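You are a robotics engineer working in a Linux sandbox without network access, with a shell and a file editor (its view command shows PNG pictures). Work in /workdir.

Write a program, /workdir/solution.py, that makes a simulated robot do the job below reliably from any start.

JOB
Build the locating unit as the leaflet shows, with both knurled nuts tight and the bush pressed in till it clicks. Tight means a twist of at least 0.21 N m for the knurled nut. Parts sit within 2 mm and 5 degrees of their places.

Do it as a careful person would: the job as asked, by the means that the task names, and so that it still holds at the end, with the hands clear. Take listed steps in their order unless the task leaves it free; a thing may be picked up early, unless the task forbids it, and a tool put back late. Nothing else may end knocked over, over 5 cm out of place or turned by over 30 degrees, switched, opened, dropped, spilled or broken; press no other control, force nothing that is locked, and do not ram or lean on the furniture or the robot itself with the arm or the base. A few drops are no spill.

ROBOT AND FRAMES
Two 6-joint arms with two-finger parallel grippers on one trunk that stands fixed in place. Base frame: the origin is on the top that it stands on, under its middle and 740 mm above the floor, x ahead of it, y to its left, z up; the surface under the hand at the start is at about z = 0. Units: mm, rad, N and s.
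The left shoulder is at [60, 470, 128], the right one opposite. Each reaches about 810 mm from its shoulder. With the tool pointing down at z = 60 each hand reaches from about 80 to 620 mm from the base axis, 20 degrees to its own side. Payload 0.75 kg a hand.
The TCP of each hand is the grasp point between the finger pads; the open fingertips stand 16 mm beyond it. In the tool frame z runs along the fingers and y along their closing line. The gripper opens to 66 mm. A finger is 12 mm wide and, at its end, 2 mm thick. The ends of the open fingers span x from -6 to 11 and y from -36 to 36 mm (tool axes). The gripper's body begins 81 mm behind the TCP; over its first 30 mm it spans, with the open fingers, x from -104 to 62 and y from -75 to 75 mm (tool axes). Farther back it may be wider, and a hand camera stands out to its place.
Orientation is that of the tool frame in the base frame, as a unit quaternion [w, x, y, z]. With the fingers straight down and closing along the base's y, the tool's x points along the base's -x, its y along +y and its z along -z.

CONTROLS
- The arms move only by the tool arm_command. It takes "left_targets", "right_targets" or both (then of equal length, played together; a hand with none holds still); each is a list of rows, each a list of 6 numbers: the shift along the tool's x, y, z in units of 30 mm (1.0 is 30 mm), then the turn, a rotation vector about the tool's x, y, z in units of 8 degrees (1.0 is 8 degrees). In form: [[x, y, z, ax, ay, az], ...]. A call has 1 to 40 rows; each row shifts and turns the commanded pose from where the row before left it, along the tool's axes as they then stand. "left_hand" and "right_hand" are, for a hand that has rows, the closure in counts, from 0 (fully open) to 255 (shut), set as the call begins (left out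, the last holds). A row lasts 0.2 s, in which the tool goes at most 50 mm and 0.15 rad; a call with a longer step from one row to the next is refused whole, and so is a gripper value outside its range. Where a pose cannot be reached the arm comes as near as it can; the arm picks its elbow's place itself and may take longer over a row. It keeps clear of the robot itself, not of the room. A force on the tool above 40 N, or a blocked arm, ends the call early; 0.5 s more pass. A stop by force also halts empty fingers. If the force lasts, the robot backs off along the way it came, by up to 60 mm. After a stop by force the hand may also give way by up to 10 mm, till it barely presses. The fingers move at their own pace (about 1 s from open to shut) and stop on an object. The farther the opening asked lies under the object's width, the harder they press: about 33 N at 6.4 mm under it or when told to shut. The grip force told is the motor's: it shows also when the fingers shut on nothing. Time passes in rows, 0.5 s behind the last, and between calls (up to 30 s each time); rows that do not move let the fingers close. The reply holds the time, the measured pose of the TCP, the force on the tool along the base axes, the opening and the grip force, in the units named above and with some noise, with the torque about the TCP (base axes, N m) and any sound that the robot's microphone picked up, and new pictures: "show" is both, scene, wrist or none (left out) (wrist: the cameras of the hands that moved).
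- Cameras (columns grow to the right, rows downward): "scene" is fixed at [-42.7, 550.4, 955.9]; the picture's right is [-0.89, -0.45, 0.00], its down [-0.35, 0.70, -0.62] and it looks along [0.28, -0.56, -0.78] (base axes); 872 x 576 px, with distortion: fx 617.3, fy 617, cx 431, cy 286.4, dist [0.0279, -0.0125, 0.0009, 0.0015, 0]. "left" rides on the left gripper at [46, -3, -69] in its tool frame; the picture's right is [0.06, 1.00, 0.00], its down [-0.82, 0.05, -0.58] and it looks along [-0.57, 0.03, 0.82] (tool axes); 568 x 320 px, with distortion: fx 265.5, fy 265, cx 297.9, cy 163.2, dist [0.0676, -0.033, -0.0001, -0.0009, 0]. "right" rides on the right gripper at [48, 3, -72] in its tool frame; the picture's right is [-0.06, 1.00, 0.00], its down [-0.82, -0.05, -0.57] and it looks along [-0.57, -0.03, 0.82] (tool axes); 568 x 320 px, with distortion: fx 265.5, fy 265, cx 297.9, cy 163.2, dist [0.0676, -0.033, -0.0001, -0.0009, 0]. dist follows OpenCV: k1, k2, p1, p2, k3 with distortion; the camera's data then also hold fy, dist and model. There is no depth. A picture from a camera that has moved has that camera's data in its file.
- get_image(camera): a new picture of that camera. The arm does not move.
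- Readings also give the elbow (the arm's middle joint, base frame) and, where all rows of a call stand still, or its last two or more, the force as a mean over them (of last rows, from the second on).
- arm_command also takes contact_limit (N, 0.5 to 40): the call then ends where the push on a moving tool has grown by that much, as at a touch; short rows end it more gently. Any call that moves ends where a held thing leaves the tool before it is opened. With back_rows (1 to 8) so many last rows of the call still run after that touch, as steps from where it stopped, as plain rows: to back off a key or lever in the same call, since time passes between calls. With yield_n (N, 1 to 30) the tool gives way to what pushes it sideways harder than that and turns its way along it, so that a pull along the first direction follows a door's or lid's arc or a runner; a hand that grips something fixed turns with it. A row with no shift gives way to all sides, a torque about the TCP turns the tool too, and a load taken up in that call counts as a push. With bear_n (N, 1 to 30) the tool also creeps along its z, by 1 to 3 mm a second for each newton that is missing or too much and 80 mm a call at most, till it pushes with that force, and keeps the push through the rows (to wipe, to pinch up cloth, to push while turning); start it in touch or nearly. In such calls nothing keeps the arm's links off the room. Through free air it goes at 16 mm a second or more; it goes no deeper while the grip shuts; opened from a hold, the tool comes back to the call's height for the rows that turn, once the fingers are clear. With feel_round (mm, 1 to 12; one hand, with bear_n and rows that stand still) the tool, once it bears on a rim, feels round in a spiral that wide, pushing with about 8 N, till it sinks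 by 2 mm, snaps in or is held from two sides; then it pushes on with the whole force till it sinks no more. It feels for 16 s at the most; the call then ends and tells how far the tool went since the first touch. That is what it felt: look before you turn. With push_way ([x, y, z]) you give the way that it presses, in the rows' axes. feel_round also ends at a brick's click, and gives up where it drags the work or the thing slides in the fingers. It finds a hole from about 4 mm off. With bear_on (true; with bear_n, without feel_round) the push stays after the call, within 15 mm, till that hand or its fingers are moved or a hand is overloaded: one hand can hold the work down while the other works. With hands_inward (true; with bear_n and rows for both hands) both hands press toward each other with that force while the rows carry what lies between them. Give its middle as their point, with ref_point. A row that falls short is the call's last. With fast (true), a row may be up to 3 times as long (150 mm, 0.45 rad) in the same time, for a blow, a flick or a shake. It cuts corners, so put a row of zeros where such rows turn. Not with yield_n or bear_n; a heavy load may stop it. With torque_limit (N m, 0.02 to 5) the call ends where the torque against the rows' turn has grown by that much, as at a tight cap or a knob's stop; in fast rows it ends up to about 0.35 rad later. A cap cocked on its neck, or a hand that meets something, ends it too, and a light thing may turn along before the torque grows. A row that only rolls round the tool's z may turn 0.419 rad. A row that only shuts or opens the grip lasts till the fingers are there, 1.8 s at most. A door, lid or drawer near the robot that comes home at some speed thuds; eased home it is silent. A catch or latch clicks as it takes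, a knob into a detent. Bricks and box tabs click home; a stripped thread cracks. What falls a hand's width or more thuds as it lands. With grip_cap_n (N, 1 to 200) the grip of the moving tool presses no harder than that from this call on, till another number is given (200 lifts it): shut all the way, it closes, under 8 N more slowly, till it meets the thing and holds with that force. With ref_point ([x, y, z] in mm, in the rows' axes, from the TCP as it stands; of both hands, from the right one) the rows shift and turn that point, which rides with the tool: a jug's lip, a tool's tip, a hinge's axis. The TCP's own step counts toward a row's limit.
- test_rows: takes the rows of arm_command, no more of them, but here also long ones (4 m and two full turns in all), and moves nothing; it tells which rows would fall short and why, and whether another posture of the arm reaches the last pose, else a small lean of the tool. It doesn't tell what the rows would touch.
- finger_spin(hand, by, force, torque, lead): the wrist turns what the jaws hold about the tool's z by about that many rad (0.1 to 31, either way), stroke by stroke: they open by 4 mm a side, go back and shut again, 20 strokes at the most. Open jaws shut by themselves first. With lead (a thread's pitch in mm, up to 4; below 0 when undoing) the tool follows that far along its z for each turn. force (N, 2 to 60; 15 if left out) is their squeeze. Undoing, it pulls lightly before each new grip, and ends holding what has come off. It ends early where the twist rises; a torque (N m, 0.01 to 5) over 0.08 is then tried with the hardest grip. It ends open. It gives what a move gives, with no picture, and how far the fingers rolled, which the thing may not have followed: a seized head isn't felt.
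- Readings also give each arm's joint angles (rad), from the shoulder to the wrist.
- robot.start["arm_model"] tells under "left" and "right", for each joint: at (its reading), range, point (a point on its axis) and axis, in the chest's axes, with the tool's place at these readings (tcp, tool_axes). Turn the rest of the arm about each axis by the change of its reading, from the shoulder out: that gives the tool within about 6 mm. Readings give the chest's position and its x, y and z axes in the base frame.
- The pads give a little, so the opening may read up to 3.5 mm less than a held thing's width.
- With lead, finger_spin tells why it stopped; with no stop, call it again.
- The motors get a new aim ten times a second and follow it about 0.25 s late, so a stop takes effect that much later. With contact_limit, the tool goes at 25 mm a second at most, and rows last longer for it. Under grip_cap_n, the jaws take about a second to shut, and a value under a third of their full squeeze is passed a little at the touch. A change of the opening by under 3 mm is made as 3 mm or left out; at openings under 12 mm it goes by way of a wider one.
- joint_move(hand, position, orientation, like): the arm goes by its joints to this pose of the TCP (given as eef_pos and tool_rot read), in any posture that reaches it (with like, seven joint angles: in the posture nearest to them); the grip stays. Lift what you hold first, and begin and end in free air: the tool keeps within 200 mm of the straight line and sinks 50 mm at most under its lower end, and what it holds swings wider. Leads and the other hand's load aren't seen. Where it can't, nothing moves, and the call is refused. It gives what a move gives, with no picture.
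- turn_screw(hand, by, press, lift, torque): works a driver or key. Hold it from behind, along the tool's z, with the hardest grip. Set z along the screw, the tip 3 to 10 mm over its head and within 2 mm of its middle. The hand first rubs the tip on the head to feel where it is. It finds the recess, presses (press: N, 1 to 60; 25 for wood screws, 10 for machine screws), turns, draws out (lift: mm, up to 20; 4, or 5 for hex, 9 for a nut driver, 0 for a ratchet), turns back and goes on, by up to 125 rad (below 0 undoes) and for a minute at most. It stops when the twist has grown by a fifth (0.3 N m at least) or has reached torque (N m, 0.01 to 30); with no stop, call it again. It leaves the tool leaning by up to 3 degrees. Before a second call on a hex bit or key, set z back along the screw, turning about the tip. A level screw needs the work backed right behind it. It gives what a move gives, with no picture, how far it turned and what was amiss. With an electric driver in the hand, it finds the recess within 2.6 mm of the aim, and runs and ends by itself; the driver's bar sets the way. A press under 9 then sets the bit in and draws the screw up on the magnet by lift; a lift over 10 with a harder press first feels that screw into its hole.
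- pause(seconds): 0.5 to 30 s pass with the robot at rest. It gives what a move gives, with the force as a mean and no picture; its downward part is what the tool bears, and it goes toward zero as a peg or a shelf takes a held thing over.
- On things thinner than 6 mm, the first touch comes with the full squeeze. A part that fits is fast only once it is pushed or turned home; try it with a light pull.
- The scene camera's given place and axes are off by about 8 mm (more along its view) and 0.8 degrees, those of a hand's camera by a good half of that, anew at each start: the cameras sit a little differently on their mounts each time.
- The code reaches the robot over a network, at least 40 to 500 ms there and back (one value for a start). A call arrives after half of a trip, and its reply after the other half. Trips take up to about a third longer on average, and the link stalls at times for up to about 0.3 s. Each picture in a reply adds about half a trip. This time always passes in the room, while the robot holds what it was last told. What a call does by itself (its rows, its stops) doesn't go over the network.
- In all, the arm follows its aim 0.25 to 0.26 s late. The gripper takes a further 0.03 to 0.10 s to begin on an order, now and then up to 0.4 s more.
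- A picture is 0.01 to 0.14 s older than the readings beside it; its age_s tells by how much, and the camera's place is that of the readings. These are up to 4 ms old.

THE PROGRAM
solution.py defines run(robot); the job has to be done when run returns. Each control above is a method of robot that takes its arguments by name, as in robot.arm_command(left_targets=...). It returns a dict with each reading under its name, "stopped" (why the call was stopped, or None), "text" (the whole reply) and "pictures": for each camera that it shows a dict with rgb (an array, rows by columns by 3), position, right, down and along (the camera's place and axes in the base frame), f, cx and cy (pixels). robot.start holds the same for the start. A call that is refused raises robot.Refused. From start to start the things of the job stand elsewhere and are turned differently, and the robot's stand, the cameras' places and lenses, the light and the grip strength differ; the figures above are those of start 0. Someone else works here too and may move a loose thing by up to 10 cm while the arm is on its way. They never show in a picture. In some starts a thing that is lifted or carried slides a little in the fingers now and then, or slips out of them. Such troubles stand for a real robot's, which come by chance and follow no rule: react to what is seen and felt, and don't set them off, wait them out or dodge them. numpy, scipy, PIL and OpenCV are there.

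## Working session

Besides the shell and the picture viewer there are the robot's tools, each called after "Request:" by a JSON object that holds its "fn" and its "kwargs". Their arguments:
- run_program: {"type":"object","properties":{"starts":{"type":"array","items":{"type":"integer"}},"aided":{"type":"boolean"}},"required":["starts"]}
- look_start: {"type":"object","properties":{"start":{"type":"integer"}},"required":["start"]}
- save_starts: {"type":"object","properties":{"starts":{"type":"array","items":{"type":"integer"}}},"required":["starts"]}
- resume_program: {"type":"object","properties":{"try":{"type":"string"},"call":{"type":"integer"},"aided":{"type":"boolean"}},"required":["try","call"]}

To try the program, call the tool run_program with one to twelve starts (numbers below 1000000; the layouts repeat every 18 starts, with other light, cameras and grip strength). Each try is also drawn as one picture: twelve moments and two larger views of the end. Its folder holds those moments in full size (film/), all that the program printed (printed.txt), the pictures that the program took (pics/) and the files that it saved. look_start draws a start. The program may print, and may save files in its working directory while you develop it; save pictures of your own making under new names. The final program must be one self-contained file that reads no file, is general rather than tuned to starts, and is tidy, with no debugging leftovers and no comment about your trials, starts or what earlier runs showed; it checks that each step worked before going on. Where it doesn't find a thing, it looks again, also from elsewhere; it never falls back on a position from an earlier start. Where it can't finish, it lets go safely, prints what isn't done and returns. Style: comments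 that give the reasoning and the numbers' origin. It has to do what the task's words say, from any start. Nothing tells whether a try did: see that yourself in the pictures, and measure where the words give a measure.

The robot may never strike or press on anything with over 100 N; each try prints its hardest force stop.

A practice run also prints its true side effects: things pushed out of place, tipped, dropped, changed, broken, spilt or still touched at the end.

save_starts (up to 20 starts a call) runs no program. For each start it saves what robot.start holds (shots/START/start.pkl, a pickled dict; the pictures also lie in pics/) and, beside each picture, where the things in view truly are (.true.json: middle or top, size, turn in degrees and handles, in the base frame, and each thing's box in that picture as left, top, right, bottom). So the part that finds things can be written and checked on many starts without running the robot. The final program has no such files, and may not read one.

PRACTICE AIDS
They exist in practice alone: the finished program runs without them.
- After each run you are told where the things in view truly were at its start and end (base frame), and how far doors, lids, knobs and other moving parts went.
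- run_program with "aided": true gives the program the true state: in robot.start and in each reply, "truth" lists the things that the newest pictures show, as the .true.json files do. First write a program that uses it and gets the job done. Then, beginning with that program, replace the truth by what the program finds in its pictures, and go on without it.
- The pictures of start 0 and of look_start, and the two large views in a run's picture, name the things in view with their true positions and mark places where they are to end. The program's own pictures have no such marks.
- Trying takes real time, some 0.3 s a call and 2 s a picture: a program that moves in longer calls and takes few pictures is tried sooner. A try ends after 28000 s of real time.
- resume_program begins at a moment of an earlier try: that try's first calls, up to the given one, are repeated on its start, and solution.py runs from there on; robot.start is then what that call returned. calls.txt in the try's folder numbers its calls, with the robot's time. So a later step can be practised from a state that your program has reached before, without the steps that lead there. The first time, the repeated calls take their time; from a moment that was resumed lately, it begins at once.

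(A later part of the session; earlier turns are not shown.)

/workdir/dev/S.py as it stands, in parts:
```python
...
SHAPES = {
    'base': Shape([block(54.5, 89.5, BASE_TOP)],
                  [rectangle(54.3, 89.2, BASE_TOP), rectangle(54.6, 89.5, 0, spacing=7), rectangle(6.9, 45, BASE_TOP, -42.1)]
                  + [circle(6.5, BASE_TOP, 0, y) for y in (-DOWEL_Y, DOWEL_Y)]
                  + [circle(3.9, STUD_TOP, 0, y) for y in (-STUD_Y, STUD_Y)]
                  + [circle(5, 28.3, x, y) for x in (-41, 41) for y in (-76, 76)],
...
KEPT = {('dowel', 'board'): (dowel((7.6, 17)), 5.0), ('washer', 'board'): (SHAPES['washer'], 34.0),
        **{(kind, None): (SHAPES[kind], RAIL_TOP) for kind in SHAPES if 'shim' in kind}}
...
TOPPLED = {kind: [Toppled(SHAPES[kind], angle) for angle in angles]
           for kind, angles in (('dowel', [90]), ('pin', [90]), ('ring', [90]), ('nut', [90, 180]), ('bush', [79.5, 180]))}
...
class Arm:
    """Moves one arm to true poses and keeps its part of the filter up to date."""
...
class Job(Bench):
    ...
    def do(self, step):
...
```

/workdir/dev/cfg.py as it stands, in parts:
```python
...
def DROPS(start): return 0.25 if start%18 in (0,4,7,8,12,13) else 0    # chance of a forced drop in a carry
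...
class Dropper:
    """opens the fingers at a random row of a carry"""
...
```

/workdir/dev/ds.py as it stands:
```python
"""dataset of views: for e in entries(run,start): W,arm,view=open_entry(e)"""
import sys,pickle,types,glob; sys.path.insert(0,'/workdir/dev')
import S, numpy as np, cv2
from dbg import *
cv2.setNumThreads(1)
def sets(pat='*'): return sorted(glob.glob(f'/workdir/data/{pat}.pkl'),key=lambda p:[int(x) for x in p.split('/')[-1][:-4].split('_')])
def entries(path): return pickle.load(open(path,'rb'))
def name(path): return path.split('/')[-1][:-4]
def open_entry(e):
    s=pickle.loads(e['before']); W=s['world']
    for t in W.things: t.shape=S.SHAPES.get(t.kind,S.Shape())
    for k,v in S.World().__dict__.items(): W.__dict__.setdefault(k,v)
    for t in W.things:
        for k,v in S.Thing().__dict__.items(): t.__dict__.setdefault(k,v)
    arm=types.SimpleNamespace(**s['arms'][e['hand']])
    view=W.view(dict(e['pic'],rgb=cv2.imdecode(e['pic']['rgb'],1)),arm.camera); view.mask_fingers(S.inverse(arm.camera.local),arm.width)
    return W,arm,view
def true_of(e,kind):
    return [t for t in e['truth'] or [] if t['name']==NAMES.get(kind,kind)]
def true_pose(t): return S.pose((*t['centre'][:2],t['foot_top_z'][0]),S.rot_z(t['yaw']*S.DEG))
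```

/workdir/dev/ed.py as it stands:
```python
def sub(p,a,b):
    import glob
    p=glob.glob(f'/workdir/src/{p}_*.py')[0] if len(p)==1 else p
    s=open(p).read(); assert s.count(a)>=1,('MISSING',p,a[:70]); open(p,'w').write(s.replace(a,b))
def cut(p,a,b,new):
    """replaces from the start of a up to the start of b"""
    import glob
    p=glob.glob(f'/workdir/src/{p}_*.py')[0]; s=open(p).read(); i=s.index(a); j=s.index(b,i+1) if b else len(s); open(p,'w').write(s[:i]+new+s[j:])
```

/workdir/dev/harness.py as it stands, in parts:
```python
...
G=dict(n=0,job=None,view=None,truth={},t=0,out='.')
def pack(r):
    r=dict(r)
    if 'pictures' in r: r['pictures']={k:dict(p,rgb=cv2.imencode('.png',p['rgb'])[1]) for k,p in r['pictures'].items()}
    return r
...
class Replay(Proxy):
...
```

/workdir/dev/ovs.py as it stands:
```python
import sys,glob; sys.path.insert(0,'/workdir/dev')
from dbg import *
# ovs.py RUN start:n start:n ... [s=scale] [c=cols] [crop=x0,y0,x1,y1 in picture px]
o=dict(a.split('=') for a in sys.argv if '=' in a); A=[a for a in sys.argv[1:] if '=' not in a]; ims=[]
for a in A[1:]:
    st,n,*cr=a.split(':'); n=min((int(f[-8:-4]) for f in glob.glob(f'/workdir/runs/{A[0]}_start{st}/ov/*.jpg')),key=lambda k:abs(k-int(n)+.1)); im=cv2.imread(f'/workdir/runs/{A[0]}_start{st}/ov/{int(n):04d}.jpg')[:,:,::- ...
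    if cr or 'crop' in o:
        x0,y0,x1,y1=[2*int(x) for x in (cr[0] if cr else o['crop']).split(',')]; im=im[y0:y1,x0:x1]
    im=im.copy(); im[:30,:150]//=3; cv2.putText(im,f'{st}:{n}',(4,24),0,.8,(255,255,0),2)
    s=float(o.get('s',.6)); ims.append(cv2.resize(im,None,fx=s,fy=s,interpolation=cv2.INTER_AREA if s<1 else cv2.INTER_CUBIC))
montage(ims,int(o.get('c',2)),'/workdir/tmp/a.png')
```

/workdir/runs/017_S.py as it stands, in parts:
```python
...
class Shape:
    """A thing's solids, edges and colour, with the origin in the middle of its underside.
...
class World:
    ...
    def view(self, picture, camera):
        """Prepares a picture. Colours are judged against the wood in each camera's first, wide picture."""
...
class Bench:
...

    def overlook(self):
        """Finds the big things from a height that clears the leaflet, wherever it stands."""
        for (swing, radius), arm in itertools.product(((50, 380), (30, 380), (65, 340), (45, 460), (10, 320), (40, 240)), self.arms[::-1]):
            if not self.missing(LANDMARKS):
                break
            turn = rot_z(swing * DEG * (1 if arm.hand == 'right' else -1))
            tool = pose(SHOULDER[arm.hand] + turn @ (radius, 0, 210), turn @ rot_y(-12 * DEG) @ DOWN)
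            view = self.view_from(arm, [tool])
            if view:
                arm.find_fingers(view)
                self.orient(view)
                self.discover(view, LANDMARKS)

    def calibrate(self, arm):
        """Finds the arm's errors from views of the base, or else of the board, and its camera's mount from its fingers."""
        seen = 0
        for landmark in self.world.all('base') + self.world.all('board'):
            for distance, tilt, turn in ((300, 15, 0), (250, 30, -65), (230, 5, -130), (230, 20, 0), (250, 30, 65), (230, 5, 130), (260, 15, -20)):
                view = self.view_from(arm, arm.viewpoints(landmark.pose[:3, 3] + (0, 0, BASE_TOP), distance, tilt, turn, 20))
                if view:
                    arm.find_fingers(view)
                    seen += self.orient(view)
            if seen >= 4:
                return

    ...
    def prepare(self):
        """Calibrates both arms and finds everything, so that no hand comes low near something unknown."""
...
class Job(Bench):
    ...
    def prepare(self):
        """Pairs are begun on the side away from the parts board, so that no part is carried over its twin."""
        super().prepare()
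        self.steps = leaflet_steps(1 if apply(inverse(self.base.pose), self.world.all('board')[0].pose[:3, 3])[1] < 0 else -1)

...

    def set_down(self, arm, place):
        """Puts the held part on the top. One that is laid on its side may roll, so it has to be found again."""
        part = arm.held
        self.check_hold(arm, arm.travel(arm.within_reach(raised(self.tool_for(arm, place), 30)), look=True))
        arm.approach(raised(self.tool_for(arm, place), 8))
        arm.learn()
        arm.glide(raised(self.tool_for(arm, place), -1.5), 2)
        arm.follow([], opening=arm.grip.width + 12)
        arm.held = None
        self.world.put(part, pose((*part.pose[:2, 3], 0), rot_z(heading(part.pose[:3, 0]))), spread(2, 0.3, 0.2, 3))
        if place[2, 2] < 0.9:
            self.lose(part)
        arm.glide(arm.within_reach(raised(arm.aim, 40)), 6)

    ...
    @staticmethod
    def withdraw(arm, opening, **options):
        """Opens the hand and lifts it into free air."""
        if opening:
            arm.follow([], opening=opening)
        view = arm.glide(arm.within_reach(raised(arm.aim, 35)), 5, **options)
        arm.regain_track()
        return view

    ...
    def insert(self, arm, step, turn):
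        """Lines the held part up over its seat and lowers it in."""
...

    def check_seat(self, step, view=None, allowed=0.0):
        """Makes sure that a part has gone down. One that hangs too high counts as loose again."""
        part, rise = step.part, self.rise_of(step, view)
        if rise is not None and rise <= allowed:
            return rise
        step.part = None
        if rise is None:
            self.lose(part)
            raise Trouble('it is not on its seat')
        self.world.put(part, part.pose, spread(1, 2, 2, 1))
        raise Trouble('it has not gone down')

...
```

```bash
cd /workdir; export OMP_NUM_THREADS=1 OPENBLAS_NUM_THREADS=1; export PYTHONPATH=$PYTHONPATH:/workdir/dev; cp dev/cfg.py runs/017_cfg.py; cat > dev/mkdata.py <<'E'
"""mkdata.py RUN start[:last call] ..: replays a run with its own code and cfg; keeps each view with the world before and after it"""
import sys,importlib.util,pickle,copy,traceback,os; sys.path.insert(0,'/workdir/dev')
RUN=sys.argv[1]
def load(name,path):
    spec=importlib.util.spec_from_file_location(name,path); m=importlib.util.module_from_spec(spec); sys.modules[name]=m; spec.loader.exec_module(m); return m
S=load('S',f'/workdir/runs/{RUN}_S.py'); cfg=load('cfg',f'/workdir/runs/{RUN}_cfg.py')
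import harness as H, numpy as np, cv2
S.print=H.print=lambda *a,**k:None
def code(t):
    if isinstance(t.shape,S.Toppled): return S.TOPPLED[t.kind].index(t.shape)
    return 'kept' if t.kind=='dowel' and t.shape is not S.SHAPES['dowel'] else None
def snap(job):
    W=job.world; keep={id(t):t.shape for t in W.things}
    for t in W.things: t.shape=code(t)
    b=pickle.dumps(dict(world=W,arms={a.hand:dict(camera=a.camera,tool=a.tool,joints=a.joints,held=a.held if a.held in W.things else None,width=a.width,pinch=a.grip and a.grip.pinch) for a in job.arms}))
    for t in W.things: t.shape=keep[id(t)]
    return b
D=[]; view=S.Arm._view
def _view(s,r):
    if H.G['n']>LAST[0]: raise SystemExit('cut')
    p=r['pictures'][s.hand]; st=[f.name for f in traceback.extract_stack() if f.name in('overlook','calibrate','survey','confirm','take','insert','set_down','tighten','check_seat','withdraw','fetch','recover')]
    D.append(dict(n=H.G['n'],hand=s.hand,pic=dict(p,rgb=cv2.imencode('.png',p['rgb'])[1]),before=snap(J[0]),truth=r.get('truth'),phase='/'.join(st),step=next((x.kind for x in J[0].steps if not x.done),None)))
    return view(s,r)
S.Arm._view=_view
def after():
    if D and 'after' not in D[-1]: D[-1]['after']=dict(camera=J[0].arms[D[-1]['hand']=='right'].camera.pose,things=[(t.kind,t.pose,None if t.parent is None else t.parent.kind or 'tool') for t in J[0].world.things if t.kind])
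H.flush_view=after
for a in sys.argv[2:]:
    st,*last=a.split(':'); LAST=[int(last[0]) if last else 9999]; H.G['start']=int(st)
    D.clear(); H.G['n']=0; R=H.Replay(H.load(f'/workdir/runs/{RUN}_start{st}'))
    if cfg.DROPS(int(st)): R=cfg.Dropper(H,R,cfg.DROPS(int(st)))
    J=[S.Job(R)]; H.G['job']=J[0]
    try:
        J[0].prepare()
        for step in J[0].steps: J[0].do(step)
    except (SystemExit,S.Trouble,S.Stuck) as e: print(st,e,H.G['n'])
    after(); pickle.dump(D,open(f'/workdir/data/{RUN}_{st}.pkl','wb')); print(st,len(D),flush=True)
E
python dev/ed.py 2>/dev/null; python - <<'E'
import sys; sys.path.insert(0,'dev')
from ed import *
sub('/workdir/dev/ds.py',"for t in W.things: t.shape=S.SHAPES.get(t.kind,S.Shape())","for t in W.things: t.shape=S.SHAPES.get(t.kind,S.Shape()) if t.shape is None else S.KEPT['dowel','board'][0] if t.shape=='kept' else S.TOPPLED[t.kind][t.shape]")
E
(nohup python dev/mkdata.py 017 19 22 23 25 26:370 28 > tmp/mk1.txt 2>&1 &); (nohup python dev/mkdata.py 017 30 31 27 24 18 32 > tmp/mk2.txt 2>&1 &)
python dev/ovs.py 017 26:336 26:338 26:339 26:344 26:352 26:369 crop=170,0,430,170 s=0.85 c=3; for s in 19 22 23 25 30 31; do echo == $s; grep -v "over the seat\|lowered\|wiggled\|end: part\|SLID\|unseen" runs/017_start$s/verbose.txt | awk '/prepared at/{c=1} c' | cut -c1-170 | head -48; done
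```

```text
== 19
[50 226s] prepared at 226 s []
[50 226s] == checkpoint dowel
[50 226s]   dowel: left arm, lean -30, cost 2.5, shift 0.0 
[96 352s] dowel: it does not go in
[102 367s]   dowel: left arm, lean 0, cost 0.3, shift 0.0 
[103 372s] dowel: it is not where it was
[107 383s]     found dowel [445. 113.  -0.] up 0.0 aslant False q 0.87 r 0.78 c 0.66 seen 1.00 d 226
[108 390s]     missed dowel [445. 113.  -0.] q 0.32 seen 1.00 credit 0
[109 392s]     found dowel [444. 113.   0.] up 0.0 aslant False q 0.76 r 0.64 c 0.74 seen 1.00 d 220
[110 397s]     missed dowel [444. 114.   0.] q 0.55 seen 1.00 credit 0
[111 403s]     found dowel [302.  98.  23.] up 0.0 aslant False q 0.77 r 0.80 c 0.98 seen 0.57 d 274
[112 413s]     missed dowel [302.  98.  23.] q 0.76 seen 0.95 credit 0
[113 418s]     found dowel [302.  91.  23.] up 0.0 aslant False q 0.93 r 0.64 c 0.89 seen 0.89 d 201
[114 426s]     missed dowel [302.  91.  23.] q 0.82 seen 0.75 credit 0
[114 426s] STOPPED a dowel was not found
[117 436s] cpu 38 s
== 22
[60 294s] prepared at 294 s []
[60 294s] == checkpoint dowel
[60 294s]   dowel: right arm, lean -10, cost 1.6, shift 0.0 
[77 338s]     seated at [0.25 0.07 1.01] [0.3 0.  0. ]
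[77 338s]    TRUTH dowel ([240.0, 76.0, 37.0], -24.0, 0, [4.0, 69.0]) seat [242.5  72.7   3.6]
[77 338s] == checkpoint dowel
[77 338s]   dowel: right arm, lean 0, cost 1.0, shift 0.0 
[87 366s]    !! arm_command None heard: thud
[88 367s] FORCED DROP dowel row 25 of 30 at [235.4, 26.6, 134.7] [([240.0, 76.0, 37.0], -24.0, 0, [4.0, 69.0]), ([434.0, -47.0, 6.0], -7.0, 90, [-2.0, 14.0])]
[88 367s] dowel: the right arm was stopped: forced drop
[92 379s]     not seen on its seat
[94 393s]     not seen on its seat
[95 396s]     not seen on its seat
[95 396s] dowel: it is not on its seat
[102 429s]     found dowel [199.  34.  24.] up 0.0 aslant False q 0.92 r 0.62 c 0.87 seen 1.00 d 303
[104 445s]     missed dowel [199.  34.  24.] q 0.45 seen 1.00 credit 0
[126 614s]     found dowel [595. 386.  -0.] up 0.0 aslant False q 1.00 r 1.00 c 0.41 seen 0.42 d 344
[127 620s]     missed dowel [595. 386.  -0.] q 0.09 seen 1.00 credit 0
[131 651s]     missed pin [311. -63.   0.] q 0.31 seen 1.00 credit 2
[138 706s]     found dowel [204.  59.  24.] up 0.0 aslant False q 0.87 r 0.62 c 1.00 seen 1.00 d 327
[139 712s]   dowel: left arm, lean 90, cost 1.4, shift 0.0 by way of the top
[146 730s] dowel: the fingers have not closed on it
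[150 742s]     found dowel [305.  85.   0.] up 0.0 aslant False q 1.00 r 1.00 c 0.75 seen 0.42 d 246
[151 749s]     missed dowel [305.  85.   0.] q 0.53 seen 0.51 credit 0
[152 751s]     found dowel [199.  59.  23.] up 0.0 aslant False q 0.92 r 0.74 c 0.61 seen 1.00 d 208
[153 759s]     missed dowel [199.  59.  23.] q 0.47 seen 1.00 credit 0
[163 822s]     found dowel [432. -53.   0.] up 0.0 aslant False q 0.90 r 0.74 c 0.81 seen 1.00 d 305
[164 831s] dowel: no hand can take it as it seems to lie
[171 863s]     found dowel [431. -53.  -0.] up 0.0 aslant False q 0.91 r 0.78 c 0.81 seen 1.00 d 207
[172 868s] dowel: no hand can take it as it seems to lie
[179 902s]     found dowel [432. -54.  -0.] up 0.0 aslant False q 0.91 r 0.85 c 0.82 seen 1.00 d 222
[180 908s] dowel: no hand can take it as it seems to lie
[187 942s]     found dowel [433. -54.  -0.] up 0.0 aslant False q 0.87 r 0.81 c 0.84 seen 1.00 d 223
[188 948s] dowel: no hand can take it as it seems to lie
[195 982s]     found dowel [433. -54.  -0.] up 0.0 aslant False q 0.90 r 0.81 c 0.82 seen 1.00 d 223
[196 987s] dowel: no hand can take it as it seems to lie
[203 1021s]     found dowel [434. -54.  -0.] up 0.0 aslant False q 0.92 r 0.85 c 0.81 seen 1.00 d 222
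[204 1027s] dowel: no hand can take it as it seems to lie
[211 1060s]     found dowel [433. -54.  -0.] up 0.0 aslant False q 0.91 r 0.78 c 0.84 seen 1.00 d 222
[212 1066s] dowel: no hand can take it as it seems to lie
[219 1100s]     found dowel [434. -54.  -0.] up 0.0 aslant False q 0.91 r 0.78 c 0.83 seen 1.00 d 223
[220 1106s] dowel: no hand can take it as it seems to lie
[227 1140s]     found dowel [434. -54.   0.] up 0.0 aslant False q 0.91 r 0.81 c 0.83 seen 1.00 d 222
[228 1146s] dowel: no hand can take it as it seems to lie
[228 1146s] STOPPED the dowel could not be fitted
[231 1154s] cpu 220 s
== 23
[54 248s] prepared at 248 s []
[54 248s] == checkpoint dowel
[54 248s]   dowel: right arm, lean -25, cost 2.4, shift 0.0 
[95 360s] dowel: it does not go in
[101 376s]   dowel: left arm, lean -5, cost 1.5, shift 0.0 
[103 390s] dowel: it is not where it was
[106 397s]     found dowel [241.  92.  24.] up 0.0 aslant False q 0.97 r 0.82 c 0.93 seen 0.72 d 182
[107 403s]   dowel: left arm, lean -90, cost 1.5, shift 0.0 by way of the top
[114 423s] dowel: the fingers have not closed on it
[120 447s]     found dowel [246.  93.  24.] up 0.0 aslant False q 0.79 r 1.00 c 0.99 seen 0.56 d 182
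[121 453s]     missed dowel [246.  93.  24.] q 0.30 seen 1.00 credit 0
[123 464s]     found dowel [234. -97.  21.] up 0.0 aslant False q 0.66 r 0.81 c 1.00 seen 0.72 d 293
[125 480s]     missed dowel [234. -97.  21.] q 0.06 seen 1.00 credit 0
[127 492s]     found dowel [245. 111.  24.] up 0.0 aslant False q 0.90 r 0.67 c 0.84 seen 1.00 d 209
[128 500s]     missed dowel [245. 111.  24.] q 0.42 seen 1.00 credit 0
[144 610s]     found dowel [250. 428.   0.] up 0.0 aslant False q 0.89 r 0.71 c 0.70 seen 0.77 d 290
[145 616s]   dowel: left arm, lean -35, cost 3.1, shift 0.0 
[187 726s] dowel: it does not go in
[193 741s]   dowel: left arm, lean -5, cost 1.6, shift 0.0 
[195 746s] dowel: it is not where it was
[206 813s]     found dowel [143.  92.  -0.] up 0.0 aslant False q 0.76 r 0.67 c 0.65 seen 1.00 d 325
[207 819s]     missed dowel [143.  92.  -0.] q 0.79 seen 1.00 credit 0
[209 830s]     found dowel [241. 112.  24.] up 0.0 aslant False q 0.91 r 0.67 c 0.99 seen 1.00 d 201
[210 835s]   dowel: left arm, lean 90, cost 0.8, shift 0.0 by way of the top
[212 849s] dowel: it is not where it was
[216 861s]     found dowel [240.  94.  24.] up 0.0 aslant False q 0.98 r 0.75 c 0.75 seen 0.66 d 178
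[222 867s]   dowel: left arm, lean -90, cost 2.6, shift 0.0 by way of the top
[224 882s] dowel: it is not where it was
[229 905s]     found dowel [346. 130.   0.] up 0.0 aslant False q 0.88 r 1.00 c 0.88 seen 0.43 d 359
[230 912s]     missed dowel [346. 130.  -0.] q 0.42 seen 0.51 credit 0
[238 970s]     found dowel [519. 246.   0.] up 0.0 aslant False q 0.97 r 0.86 c 0.77 seen 0.43 d 370
[240 981s]     missed dowel [519. 246.   0.] q 0.44 seen 0.90 credit 0
[241 986s]     found dowel [257. 446.  -0.] up 0.0 aslant False q 0.80 r 0.77 c 1.00 seen 0.77 d 216
[247 995s]   dowel: left arm, lean -90, cost 2.5, shift 0.0 by way of the top
[250 1012s]    !! arm_command stopped in row 14 (left hand): the force on the tool passed its limit at 40 N (the readings are from after the stop); the commanded pose is 
[250 1012s] dowel: the left arm was stopped: stopped in row 14 (left hand): the force on the tool passed its limit at 40 N (the readings are from after the stop); the com
[259 1016s]   dowel: left arm, lean 90, cost 2.6, shift 0.0 by way of the top
[262 1038s]    !! arm_command stopped in row 14 (left hand): the force on the tool passed its limit at 40 N (the readings are from after the stop); the commanded pose is 
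[262 1038s] dowel: the left arm was stopped: stopped in row 14 (left hand): the force on the tool passed its limit at 40 N (the readings are from after the stop); the com
[275 1042s]   dowel: left arm, lean -90, cost 3.9, shift 0.0 by way of the top
[282 1069s] dowel: the fingers have not closed on it
[285 1078s]     missed red shim [281. 429.  20.] q 0.07 seen 1.00 credit 2
[287 1092s]     missed green shim [350. 400.  20.] q 0.85 seen 0.59 credit 2
[287 1092s]     missed red shim [281. 429.  20.] q 0.10 seen 0.94 credit 1
[287 1092s]     found dowel [345. 124.   0.] up 0.0 aslant False q 1.00 r 1.00 c 0.86 seen 0.43 d 354
[289 1106s]     missed dowel [345. 125.  -0.] q 0.35 seen 0.95 credit 0
[290 1112s]     missed red shim [281. 429.  20.] q 0.07 seen 0.74 credit 0
[299 1177s]     found dowel [336. 340.  24.] up 0.0 aslant False q 0.76 r 0.62 c 0.49 seen 0.59 d 305
== 25
[47 213s] prepared at 213 s []
[47 213s] == checkpoint dowel
[47 213s]   dowel: right arm, lean 0, cost 0.1, shift 0.0 
[66 264s]     seated at [0.49 0.09 1.72] [-0.1 -0.4  0. ]
[66 264s]    TRUTH dowel ([340.0, -24.0, 37.0], 139.0, 0, [4.0, 69.0]) seat [342.5 -21.    3.8]
[66 264s] == checkpoint dowel
[66 264s]   dowel: right arm, lean 0, cost 0.3, shift 0.0 
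[76 288s]    !! arm_command None heard: thud
[77 289s] FORCED DROP dowel row 22 of 29 at [344.6, -81.7, 172.0] [([340.0, -24.0, 37.0], 139.0, 0, [4.0, 69.0]), ([433.0, -91.0, 6.0], -99.0, 90, [-2.0, 15.0])]
[77 289s] dowel: the right arm was stopped: forced drop
[81 300s]     not seen on its seat
[82 304s]     not seen on its seat
[84 319s]     not seen on its seat
[85 324s]     not seen on its seat
[85 324s] dowel: it is not on its seat
[90 344s]     found dowel [298. -60.  24.] up 0.0 aslant False q 0.91 r 0.70 c 0.91 seen 1.00 d 206
[91 351s]     missed dowel [298. -60.  24.] q 0.48 seen 1.00 credit 0
[97 390s]     found dowel [292. -54.  24.] up 0.0 aslant False q 0.73 r 0.80 c 0.85 seen 0.64 d 229
[99 406s]     missed dowel [292. -54.  24.] q 0.32 seen 1.00 credit 0
[100 412s]     found dowel [436. -84.   0.] up 0.0 aslant False q 0.78 r 0.67 c 0.59 seen 0.87 d 274
[101 421s]     missed dowel [436. -84.   0.] q 0.75 seen 1.00 credit 0
[104 437s]     found dowel [437. -87.  -0.] up 0.0 aslant False q 0.72 r 0.62 c 0.73 seen 0.97 d 221
[105 443s] dowel: no hand can take it as it seems to lie
[109 456s]     found dowel [ 619. -232.    0.] up 1.0 aslant False q 0.84 r 0.66 c 0.98 seen 0.46 d 288
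[110 463s]     missed dowel [ 619. -232.    0.] q 0.15 seen 0.86 credit 0
[111 466s]     found dowel [305. -47.  24.] up 0.0 aslant False q 0.97 r 0.80 c 1.00 seen 0.53 d 262
[112 471s]   dowel: left arm, lean -65, cost 8.7, shift 0.0 
[114 484s] dowel: it is not where it was
[117 490s]     found dowel [437. -86.   0.] up 0.0 aslant False q 0.73 r 0.83 c 0.62 seen 0.85 d 300
[119 505s]     missed dowel [437. -86.   0.] q 0.70 seen 1.00 credit 0
[122 521s]     found dowel [303. -43.  24.] up 0.0 aslant False q 0.65 r 0.80 c 1.00 seen 0.68 d 279
[123 527s]   dowel: right arm, lean 75, cost 4.9, shift 0.0 by way of the top
[124 534s] dowel: it is not where it was
[139 626s]     found dowel [ 613. -230.   -0.] up 0.0 aslant False q 0.97 r 0.74 c 0.90 seen 0.45 d 277
[140 632s]     missed dowel [ 613. -230.   -0.] q 0.58 seen 0.86 credit 0
[150 701s]     found dowel [614. 203.   0.] up 0.0 aslant False q 0.97 r 0.75 c 0.72 seen 0.44 d 342
[151 706s]     missed dowel [614. 203.   0.] q 0.27 seen 0.83 credit 0
[153 718s]     found dowel [437. -86.  -0.] up 0.0 aslant False q 0.74 r 0.82 c 0.65 seen 0.76 d 311
[154 726s]     missed dowel [437. -86.  -0.] q 0.53 seen 1.00 credit 0
[155 731s]     found dowel [303. -35.  24.] up 0.0 aslant False q 0.90 r 0.67 c 0.77 seen 1.00 d 215
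[156 737s]   dowel: right arm, lean -90, cost 0.4, shift 0.0 by way of the top
[157 744s] dowel: it is not where it was
[162 762s]     found dowel [299. -62.  24.] up 0.0 aslant False q 0.92 r 0.62 c 0.70 seen 1.00 d 277
[163 768s]     missed dowel [298. -62.  24.] q 0.53 seen 1.00 credit 0
[164 770s]     found dowel [303. -60.  24.] up 0.0 aslant False q 0.91 r 0.70 c 0.79 seen 1.00 d 205
[165 775s]   dowel: right arm, lean -30, cost 8.4, shift 0.0 
[166 780s] dowel: it is not where it was
[171 800s]     found dowel [303. -50.  24.] up 0.0 aslant False q 0.75 r 0.67 c 0.99 seen 0.67 d 185
== 30
[49 223s] prepared at 223 s []
[49 223s] == checkpoint dowel
[49 223s]   dowel: right arm, lean -20, cost 1.8, shift 0.0 
[60 256s]    !! arm_command None heard: thud
[61 257s] FORCED DROP dowel row 22 of 32 at [331.4, 17.2, 189.7] [([326.0, -12.0, 57.0], -15.0, 0, [24.0, 89.0]), ([330.0, -209.0, 38.0], 110.0, 0, [5.0, 70.0])]
[61 257s] dowel: the right arm was stopped: forced drop
[65 267s]     found dowel [332. -13.  24.] up 1.0 aslant False q 0.82 r 0.85 c 0.72 seen 1.00 d 187
[66 274s]   dowel: left arm, lean -15, cost 1.4, shift 0.0 
[77 305s]    !! arm_command None heard: thud
[78 306s] FORCED DROP dowel row 11 of 27 at [304.9, 92.9, 222.7] [([180.0, -20.0, 6.0], 149.0, 90, [-2.0, 14.0]), ([330.0, -209.0, 38.0], 110.0, 0, [5.0, 70.0])]
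[78 306s] dowel: the left arm was stopped: forced drop
[82 314s]     found dowel [187. -19.   0.] up 0.0 aslant False q 0.90 r 0.86 c 0.53 seen 1.00 d 234
[83 320s]     missed dowel [187. -19.   0.] q 0.61 seen 1.00 credit 0
[85 332s]     found dowel [292. 107.  24.] up 0.0 aslant False q 0.68 r 0.94 c 0.87 seen 0.61 d 262
[86 337s]     missed dowel [292. 107.  24.] q 0.36 seen 1.00 credit 0
[121 598s]     found dowel [187. -18.   0.] up 0.0 aslant False q 0.92 r 0.78 c 0.64 seen 1.00 d 353
[122 604s]     missed dowel [187. -18.   0.] q 0.42 seen 1.00 credit 0
[136 697s]     found dowel [282.  -4.   0.] up 0.0 aslant False q 0.84 r 0.62 c 0.98 seen 0.44 d 324
[137 704s]     missed dowel [282.  -4.   0.] q 0.49 seen 0.55 credit 0
[137 704s] STOPPED a dowel was not found
[140 713s] cpu 124 s
== 31
[52 246s] prepared at 246 s []
[52 246s] == checkpoint dowel
[52 246s]   dowel: right arm, lean 0, cost 0.1, shift 0.0 
[71 301s]     seated at [0.07 0.86 1.48] [ 0.9 -0.4  0. ]
[71 301s]    TRUTH dowel ([340.0, -24.0, 37.0], 136.0, 0, [4.0, 69.0]) seat [342.6 -27.6   3.7]
[71 301s] == checkpoint dowel
[71 301s]   dowel: right arm, lean 0, cost 0.3, shift 0.0 
[81 327s]    !! arm_command None heard: thud
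[82 328s] FORCED DROP dowel row 15 of 28 at [385.4, -140.6, 174.1] [([340.0, -24.0, 37.0], 136.0, 0, [4.0, 69.0]), ([391.0, -162.0, 6.0], -124.0, 90, [-1.0, 14.0])]
[82 328s] dowel: the right arm was stopped: forced drop
[104 466s]     found dowel [ 447. -431.   22.] up 0.0 aslant False q 0.73 r 0.88 c 0.98 seen 0.53 d 240
[105 473s]     missed dowel [ 447. -431.   22.] q 0.11 seen 1.00 credit 0
[106 478s]     found dowel [ 321. -235.   22.] up 0.0 aslant False q 0.75 r 1.00 c 0.99 seen 0.69 d 187
[107 484s]     missed dowel [ 321. -235.   22.] q 0.46 seen 1.00 credit 0
[132 668s]     found dowel [231. 262.  24.] up 0.0 aslant False q 0.70 r 0.71 c 1.00 seen 0.42 d 176
[133 678s]     missed dowel [231. 262.  24.] q 0.28 seen 1.00 credit 0
[136 696s]     found dowel [304. -66.  24.] up 0.0 aslant False q 0.73 r 0.75 c 1.00 seen 0.52 d 262
[137 703s]     missed dowel [304. -66.  24.] q 0.32 seen 1.00 credit 0
[137 703s] STOPPED a dowel was not found
[140 713s] cpu 137 s
```

View /workdir/tmp/a.png

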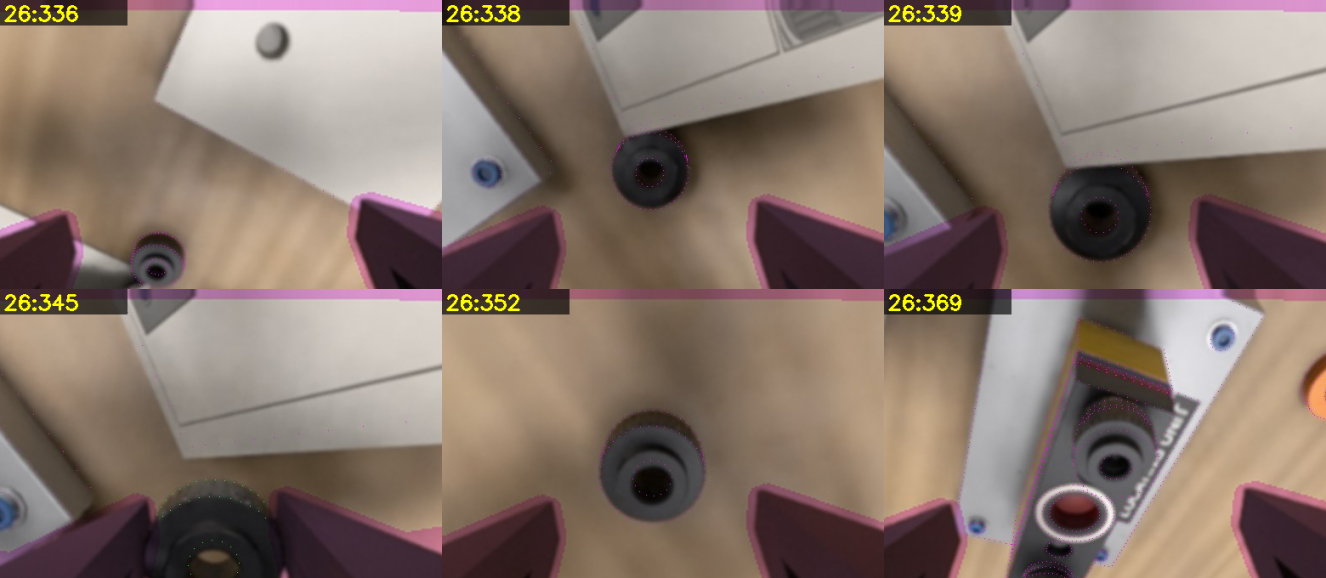

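```bash
cd /workdir; cat tmp/mk1.txt tmp/mk2.txt; grep -h "" /dev/null; for f in runs/01[67]_start*/verbose.txt; do awk -v f=${f:5:11} '/ arm, lean/{k=$3" "$4" "$5" "$6" "$7" "$8} /SLID|unseen/{print f,$1,k,substr($0,index($0,$3))}' $f; done | sed 's/  */ /g' | cut -c1-150 | awk '{key=$1 $3; c[key]++; if(c[key]<=4) print}' | head -90
```

```text
19 a dowel was not found 114
19 65
016_start1/ [55 dowel: left arm, lean -30, cost held part unseen q 0.00 0.00 c 0.00 seen 0.00
016_start1/ [56 dowel: left arm, lean -30, cost SLID [-1.26 0.18 0.68 0.04 0.17 0. ] rims 0.00 -> 0.85
016_start1/ [63 dowel: left arm, lean -30, cost held part unseen q 0.23 0.84 c 0.00 seen 0.35
016_start1/ [69 dowel: left arm, lean -30, cost held part unseen q 0.31 0.79 c 0.00 seen 0.34
016_start10 [72 dowel: right arm, lean -10, cost held part unseen q 0.00 0.92 c 0.00 seen 0.00
016_start11 [73 dowel: right arm, lean -15, cost held part unseen q 0.00 0.50 c 0.00 seen 0.00
016_start11 [81 dowel: right arm, lean -15, cost held part unseen q 0.00 0.00 c 0.00 seen 0.00
016_start11 [90 dowel: right arm, lean -15, cost held part unseen q 0.00 0.00 c 0.00 seen 0.00
016_start11 [100 dowel: right arm, lean -15, cost held part unseen q 0.00 0.00 c 0.00 seen 0.00
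016_start14 [65 dowel: right arm, lean -10, cost held part unseen q 0.00 1.00 c 0.00 seen 0.00
016_start15 [68 dowel: right arm, lean -20, cost held part unseen q 0.34 0.61 c 0.78 seen 0.40
016_start16 [432 pin: left arm, lean 0, cost SLID [-0.7 0.03 -8.97 0. 0. 0. ] rims 0.51 -> 0.87
016_start17 [78 dowel: right arm, lean -10, cost held part unseen q 0.00 0.00 c 0.00 seen 0.00
016_start2/ [90 dowel: right arm, lean -15, cost SLID [ 1.35 0.27 -2.11 -0. -0.08 -0. ] rims 0.00 -> 0.88
016_start5/ [79 dowel: right arm, lean -25, cost held part unseen q 0.39 0.71 c 0.83 seen 0.37
016_start5/ [81 dowel: right arm, lean -25, cost held part unseen q 0.39 0.83 c 0.77 seen 0.48
016_start5/ [82 dowel: right arm, lean -25, cost SLID [-0.49 0.03 -0.47 0. 0.01 -0. ] rims 0.17 -> 1.00
016_start5/ [87 dowel: right arm, lean -25, cost SLID [ 0.38 -0.1 0.08 -0. -0.05 -0. ] rims 0.43 -> 1.00
016_start6/ [73 dowel: right arm, lean -20, cost held part unseen q 0.00 0.00 c 0.00 seen 0.00
016_start6/ [89 dowel: right arm, lean -10, cost held part unseen q 1.00 0.95 c 0.74 seen 0.14
016_start9/ [82 dowel: left arm, lean -15, cost held part unseen q 0.00 0.00 c 0.00 seen 0.00
017_start18 [446 bush: right arm, lean 0, cost SLID [-1.88 -0.08 2.92 0.01 -0.18 0. ] rims 0.51 -> 0.94
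017_start19 [58 dowel: left arm, lean -30, cost held part unseen q 0.00 0.00 c 0.00 seen 0.00
017_start19 [59 dowel: left arm, lean -30, cost held part unseen q 0.00 0.85 c 0.00 seen 0.00
017_start19 [60 dowel: left arm, lean -30, cost SLID [ 0.1 0.36 -1.05 0.04 -0.04 -0. ] rims 0.00 -> 1.00
017_start19 [61 dowel: left arm, lean -30, cost held part unseen q 0.36 0.61 c 0.63 seen 0.90
017_start23 [63 dowel: right arm, lean -25, cost held part unseen q 0.00 0.00 c 0.00 seen 0.00
017_start23 [64 dowel: right arm, lean -25, cost held part unseen q 0.00 0.90 c 0.00 seen 0.00
017_start23 [65 dowel: right arm, lean -25, cost SLID [-0.8 -0.32 -0.24 -0.02 0.13 -0. ] rims 0.00 -> 0.79
017_start23 [71 dowel: right arm, lean -25, cost held part unseen q 0.43 0.90 c 0.11 seen 0.41
017_start24 [65 dowel: right arm, lean -20, cost held part unseen q 0.39 0.87 c 0.80 seen 0.39
017_start24 [70 dowel: right arm, lean -20, cost SLID [ 0.57 1.24 1.74 -0.01 -0.11 -0. ] rims 0.00 -> 0.73
017_start24 [72 dowel: right arm, lean -20, cost SLID [-1.07 -1.07 -0.94 0.02 0.07 -0. ] rims 0.00 -> 0.73
017_start24 [77 dowel: right arm, lean -20, cost held part unseen q 0.00 0.00 c 0.00 seen 0.00
017_start27 [79 dowel: left arm, lean -15, cost SLID [ 2.04 -0.03 -1.37 0. -0.18 -0. ] rims 0.00 -> 1.00
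017_start27 [82 dowel: left arm, lean -15, cost SLID [-2.26 0.77 0.42 0.02 0.13 0. ] rims 0.00 -> 0.93
017_start27 [88 dowel: left arm, lean -15, cost held part unseen q 0.00 0.00 c 0.00 seen 0.00
017_start27 [99 dowel: right arm, lean -10, cost SLID [-0.02 0.11 -2.17 0.02 0.12 -0. ] rims 0.65 -> 1.00
017_start27 [439 pin: right arm, lean -50, cost SLID [-5.43 -0.35 -3.59 -0.01 0.09 0. ] rims 0.55 -> 0.94
017_start27 [441 pin: right arm, lean -50, cost SLID [ 5.06 0.3 3.94 -0. -0.12 -0. ] rims 0.54 -> 0.88
017_start27 [493 pin: left arm, lean 0, cost SLID [-0.28 0.04 0.91 -0.01 0.08 0. ] rims 0.20 -> 0.76
017_start27 [500 pin: left arm, lean 0, cost SLID [ 0.23 -0. 0.16 -0. 0.1 0. ] rims 0.18 -> 0.84
017_start31 [62 dowel: right arm, lean 0, cost SLID [ 0.21 0.13 -7.11 -0.01 -0.03 0. ] rims 0.49 -> 0.84
017_start32 [58 dowel: right arm, lean -10, cost SLID [ 0.99 0.4 -3.95 0.01 0.1 0. ] rims 0.31 -> 0.75
017_start32 [59 dowel: right arm, lean -10, cost SLID [-0.54 -0.58 2.94 -0.01 -0.09 -0. ] rims 0.20 -> 0.90
```

```bash
cd /workdir; export OMP_NUM_THREADS=1 OPENBLAS_NUM_THREADS=1; export PYTHONPATH=$PYTHONPATH:/workdir/dev; grep -h "dowel: .* lean\|pin: .* lean" runs/01[67]_start*/verbose.txt | awk '{print $3,$7}' | sort | uniq -c | tr '\n' ';'; python dev/ovs.py 017 31:60 31:62 31:63 32:57 32:58 32:59 27:79 27:82 19:60 27:437 27:439 27:441 crop=238,50,358,170 s=1.4 c=4
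```

```text
     11 dowel: -10,;      8 dowel: -15,;      6 dowel: -20,;      3 dowel: -25,;      5 dowel: -30,;      1 dowel: -35,;      3 dowel: -5,;      1 dowel: -50,;      1 dowel: -65,;      5 dowel: -90,;     17 dowel: 0,;      1 dowel: 10,;      1 dowel: 75,;      5 dowel: 90,;      1 pin: -10,;      2 pin: -20,;      1 pin: -35,;      1 pin: -50,;      3 pin: -65,;      7 pin: 0,;
```

View /workdir/tmp/a.png

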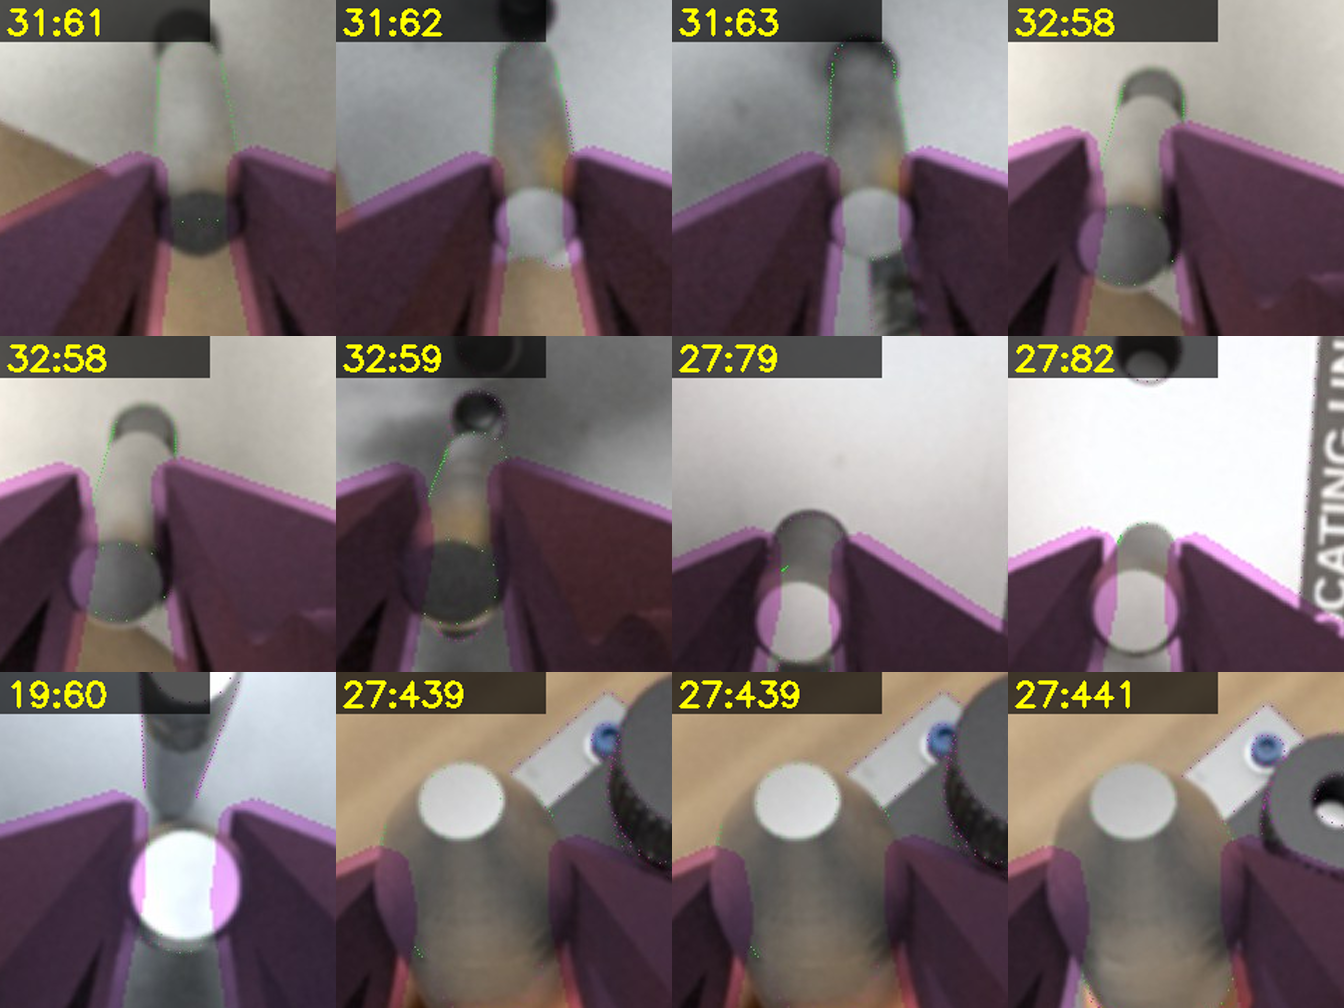

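```bash
cd /workdir; export OMP_NUM_THREADS=1 OPENBLAS_NUM_THREADS=1; export PYTHONPATH=$PYTHONPATH:/workdir/dev; cat tmp/mk1.txt tmp/mk2.txt; cat dev/dbg.py; cat tmp/slips.py; python tmp/slips.py 2>&1 | tail -25
```

```text
19 a dowel was not found 114
19 65
import numpy as np, cv2, pickle, json
np.set_printoptions(precision=2, suppress=True, linewidth=200)
def overlay(S,view,items,sc=2,gamma=.75):
    """items: (shape, pose in camera, colour)"""
    im=((np.clip(view.image,0,255)/255)**gamma*255); im[view.valid==0]*=(1,.7,1)
    im=cv2.resize(im.astype(np.uint8),None,fx=sc,fy=sc,interpolation=cv2.INTER_CUBIC)
    for it in items:
        shape,M,col=it[:3]
        E=shape.edges(S.inverse(M)[:3,3]); P=S.apply(M,E[:,:3]); ok=view.shows(P)
        if len(it)>3 and it[3] is not None: ok&=~it[3].hide(P,np.zeros(3))
        for u in (view.project(P[ok])+.5)*sc-.5: cv2.circle(im,tuple(int(x) for x in u.round()),0 if sc<3 else 1,col,-1)
    return im
def montage(ims,n,path):
    h=max(i.shape[0] for i in ims); w=max(i.shape[1] for i in ims)
    ims=[np.pad(i,((0,h-i.shape[0]),(0,w-i.shape[1]),(0,0))) for i in ims]
    while len(ims)%n: ims.append(ims[0]*0)
    cv2.imwrite(path,np.vstack([np.hstack(ims[i:i+n]) for i in range(0,len(ims),n)])[:,:,::-1])
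def campose(S,p):
    u,_,v=np.linalg.svd(np.array([p['right'],p['down'],p['along']]).T); return S.pose(p['position'],u@v)
NAMES={'riser':'riser block','retainer':'pin retainer','ring':'rest ring','pin':'bullet nose pin','board':'parts board','nut':'knurled nut','bush':'pin bush','washer':'thick washer'}
def truths(i):
    D={}
    for c in ['scene','left','right']:
        for t in json.load(open(f'/workdir/shots/{i}/pics/000_{c}.true.json'))['things']: D[(t['name'],tuple(t['centre']))]=t
    out={}
    for k in sorted(D): out.setdefault(k[0],[]).append(D[k])
    return out
import sys,glob; sys.path.insert(0,'/workdir/dev')
import harness as H, numpy as np, S
for d in sorted(glob.glob('/workdir/runs/%s_start*'%sys.argv[1])):
    L=H.load(d); grasp={}; ng=0
    for n,name,kw,r in L:
        if not isinstance(r,dict) or 'left_eef_pos' not in r: continue
        for h in ('left','right'):
            if kw.get(h+'_hand')==255 and len(kw[h+'_targets'])==1: grasp[h]=(n,r['time_s'],np.array(r[h+'_eef_pos']),r[h+'_width']); ng+=1
            elif kw.get(h+'_hand') is not None: grasp.pop(h,None)
            if h+'_targets' in kw and 'left the tool' in (r['stopped'] or '') and h in grasp:
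                g=grasp[h]; print(d[-12:],n,'grasp no',ng,'w',g[3],'dt %.1f'%(r['time_s']-g[1]),'moved',(r[h+'_eef_pos']-g[2]).round(),r['stopped'][:18],'of',len(kw[h+'_targets']))
Traceback (most recent call last):
  File "/workdir/tmp/slips.py", line 3, in <module>
    for d in sorted(glob.glob('/workdir/runs/%s_start*'%sys.argv[1])):
                                                        ~~~~~~~~^^^
IndexError: list index out of range
```

```bash
cd /workdir; export OMP_NUM_THREADS=1 OPENBLAS_NUM_THREADS=1; export PYTHONPATH=$PYTHONPATH:/workdir/dev; grep -H "left the tool\|slipped out" runs/01[467]_start*/verbose.txt runs/014_start*/printed.txt 2>/dev/null | grep -v '!!' | cut -c1-150; python dev/ovs.py 017 19:107 19:108 19:109 19:110 22:171 22:172 25:100 25:101 25:104 30:82 30:83 30:122 crop=150,0,450,200 s=0.56 c=4
```

```text
runs/016_start1/verbose.txt:[109 402s] riser: the left arm was stopped: stopped in row 14 (left hand): the held thing left the tool; the commanded pos
runs/016_start10/verbose.txt:[213 708s] nut: the right arm was stopped: stopped in row 5 (right hand): the held thing left the tool; the commanded pos
runs/016_start11/verbose.txt:[251 752s] red shim: the left arm was stopped: stopped in row 35 (left hand): the held thing left the tool; the commanded
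runs/016_start17/verbose.txt:[342 966s] ring: the left arm was stopped: stopped in row 5 (left hand): the held thing left the tool; the commanded pose
runs/016_start6/verbose.txt:[341 1046s] nut: the right arm was stopped: stopped in row 2 (right hand): the held thing left the tool; the commanded pos
runs/014_start12/printed.txt:[230 716s] nut: the left arm was stopped: stopped in row 7 (left hand): the held thing left the tool; the commanded pose 
runs/014_start6/printed.txt:[66 251s] dowel: the right arm was stopped: stopped in row 10 (right hand): the held thing left the tool; the commanded po
runs/014_start7/printed.txt:[200 645s] nut: the right arm was stopped: stopped in row 6 (right hand): the held thing left the tool; the commanded pose
runs/014_start8/printed.txt:[125 415s] red shim: the left arm was stopped: stopped in row 5 (left hand): the held thing left the tool; the commanded p
runs/014_start8/printed.txt:[234 708s] nut: the right arm was stopped: stopped in row 9 (right hand): the held thing left the tool; the commanded pose
runs/014_start8/printed.txt:[339 1110s] nut: the right arm was stopped: stopped in row 8 (right hand): the held thing left the tool; the commanded pos
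```

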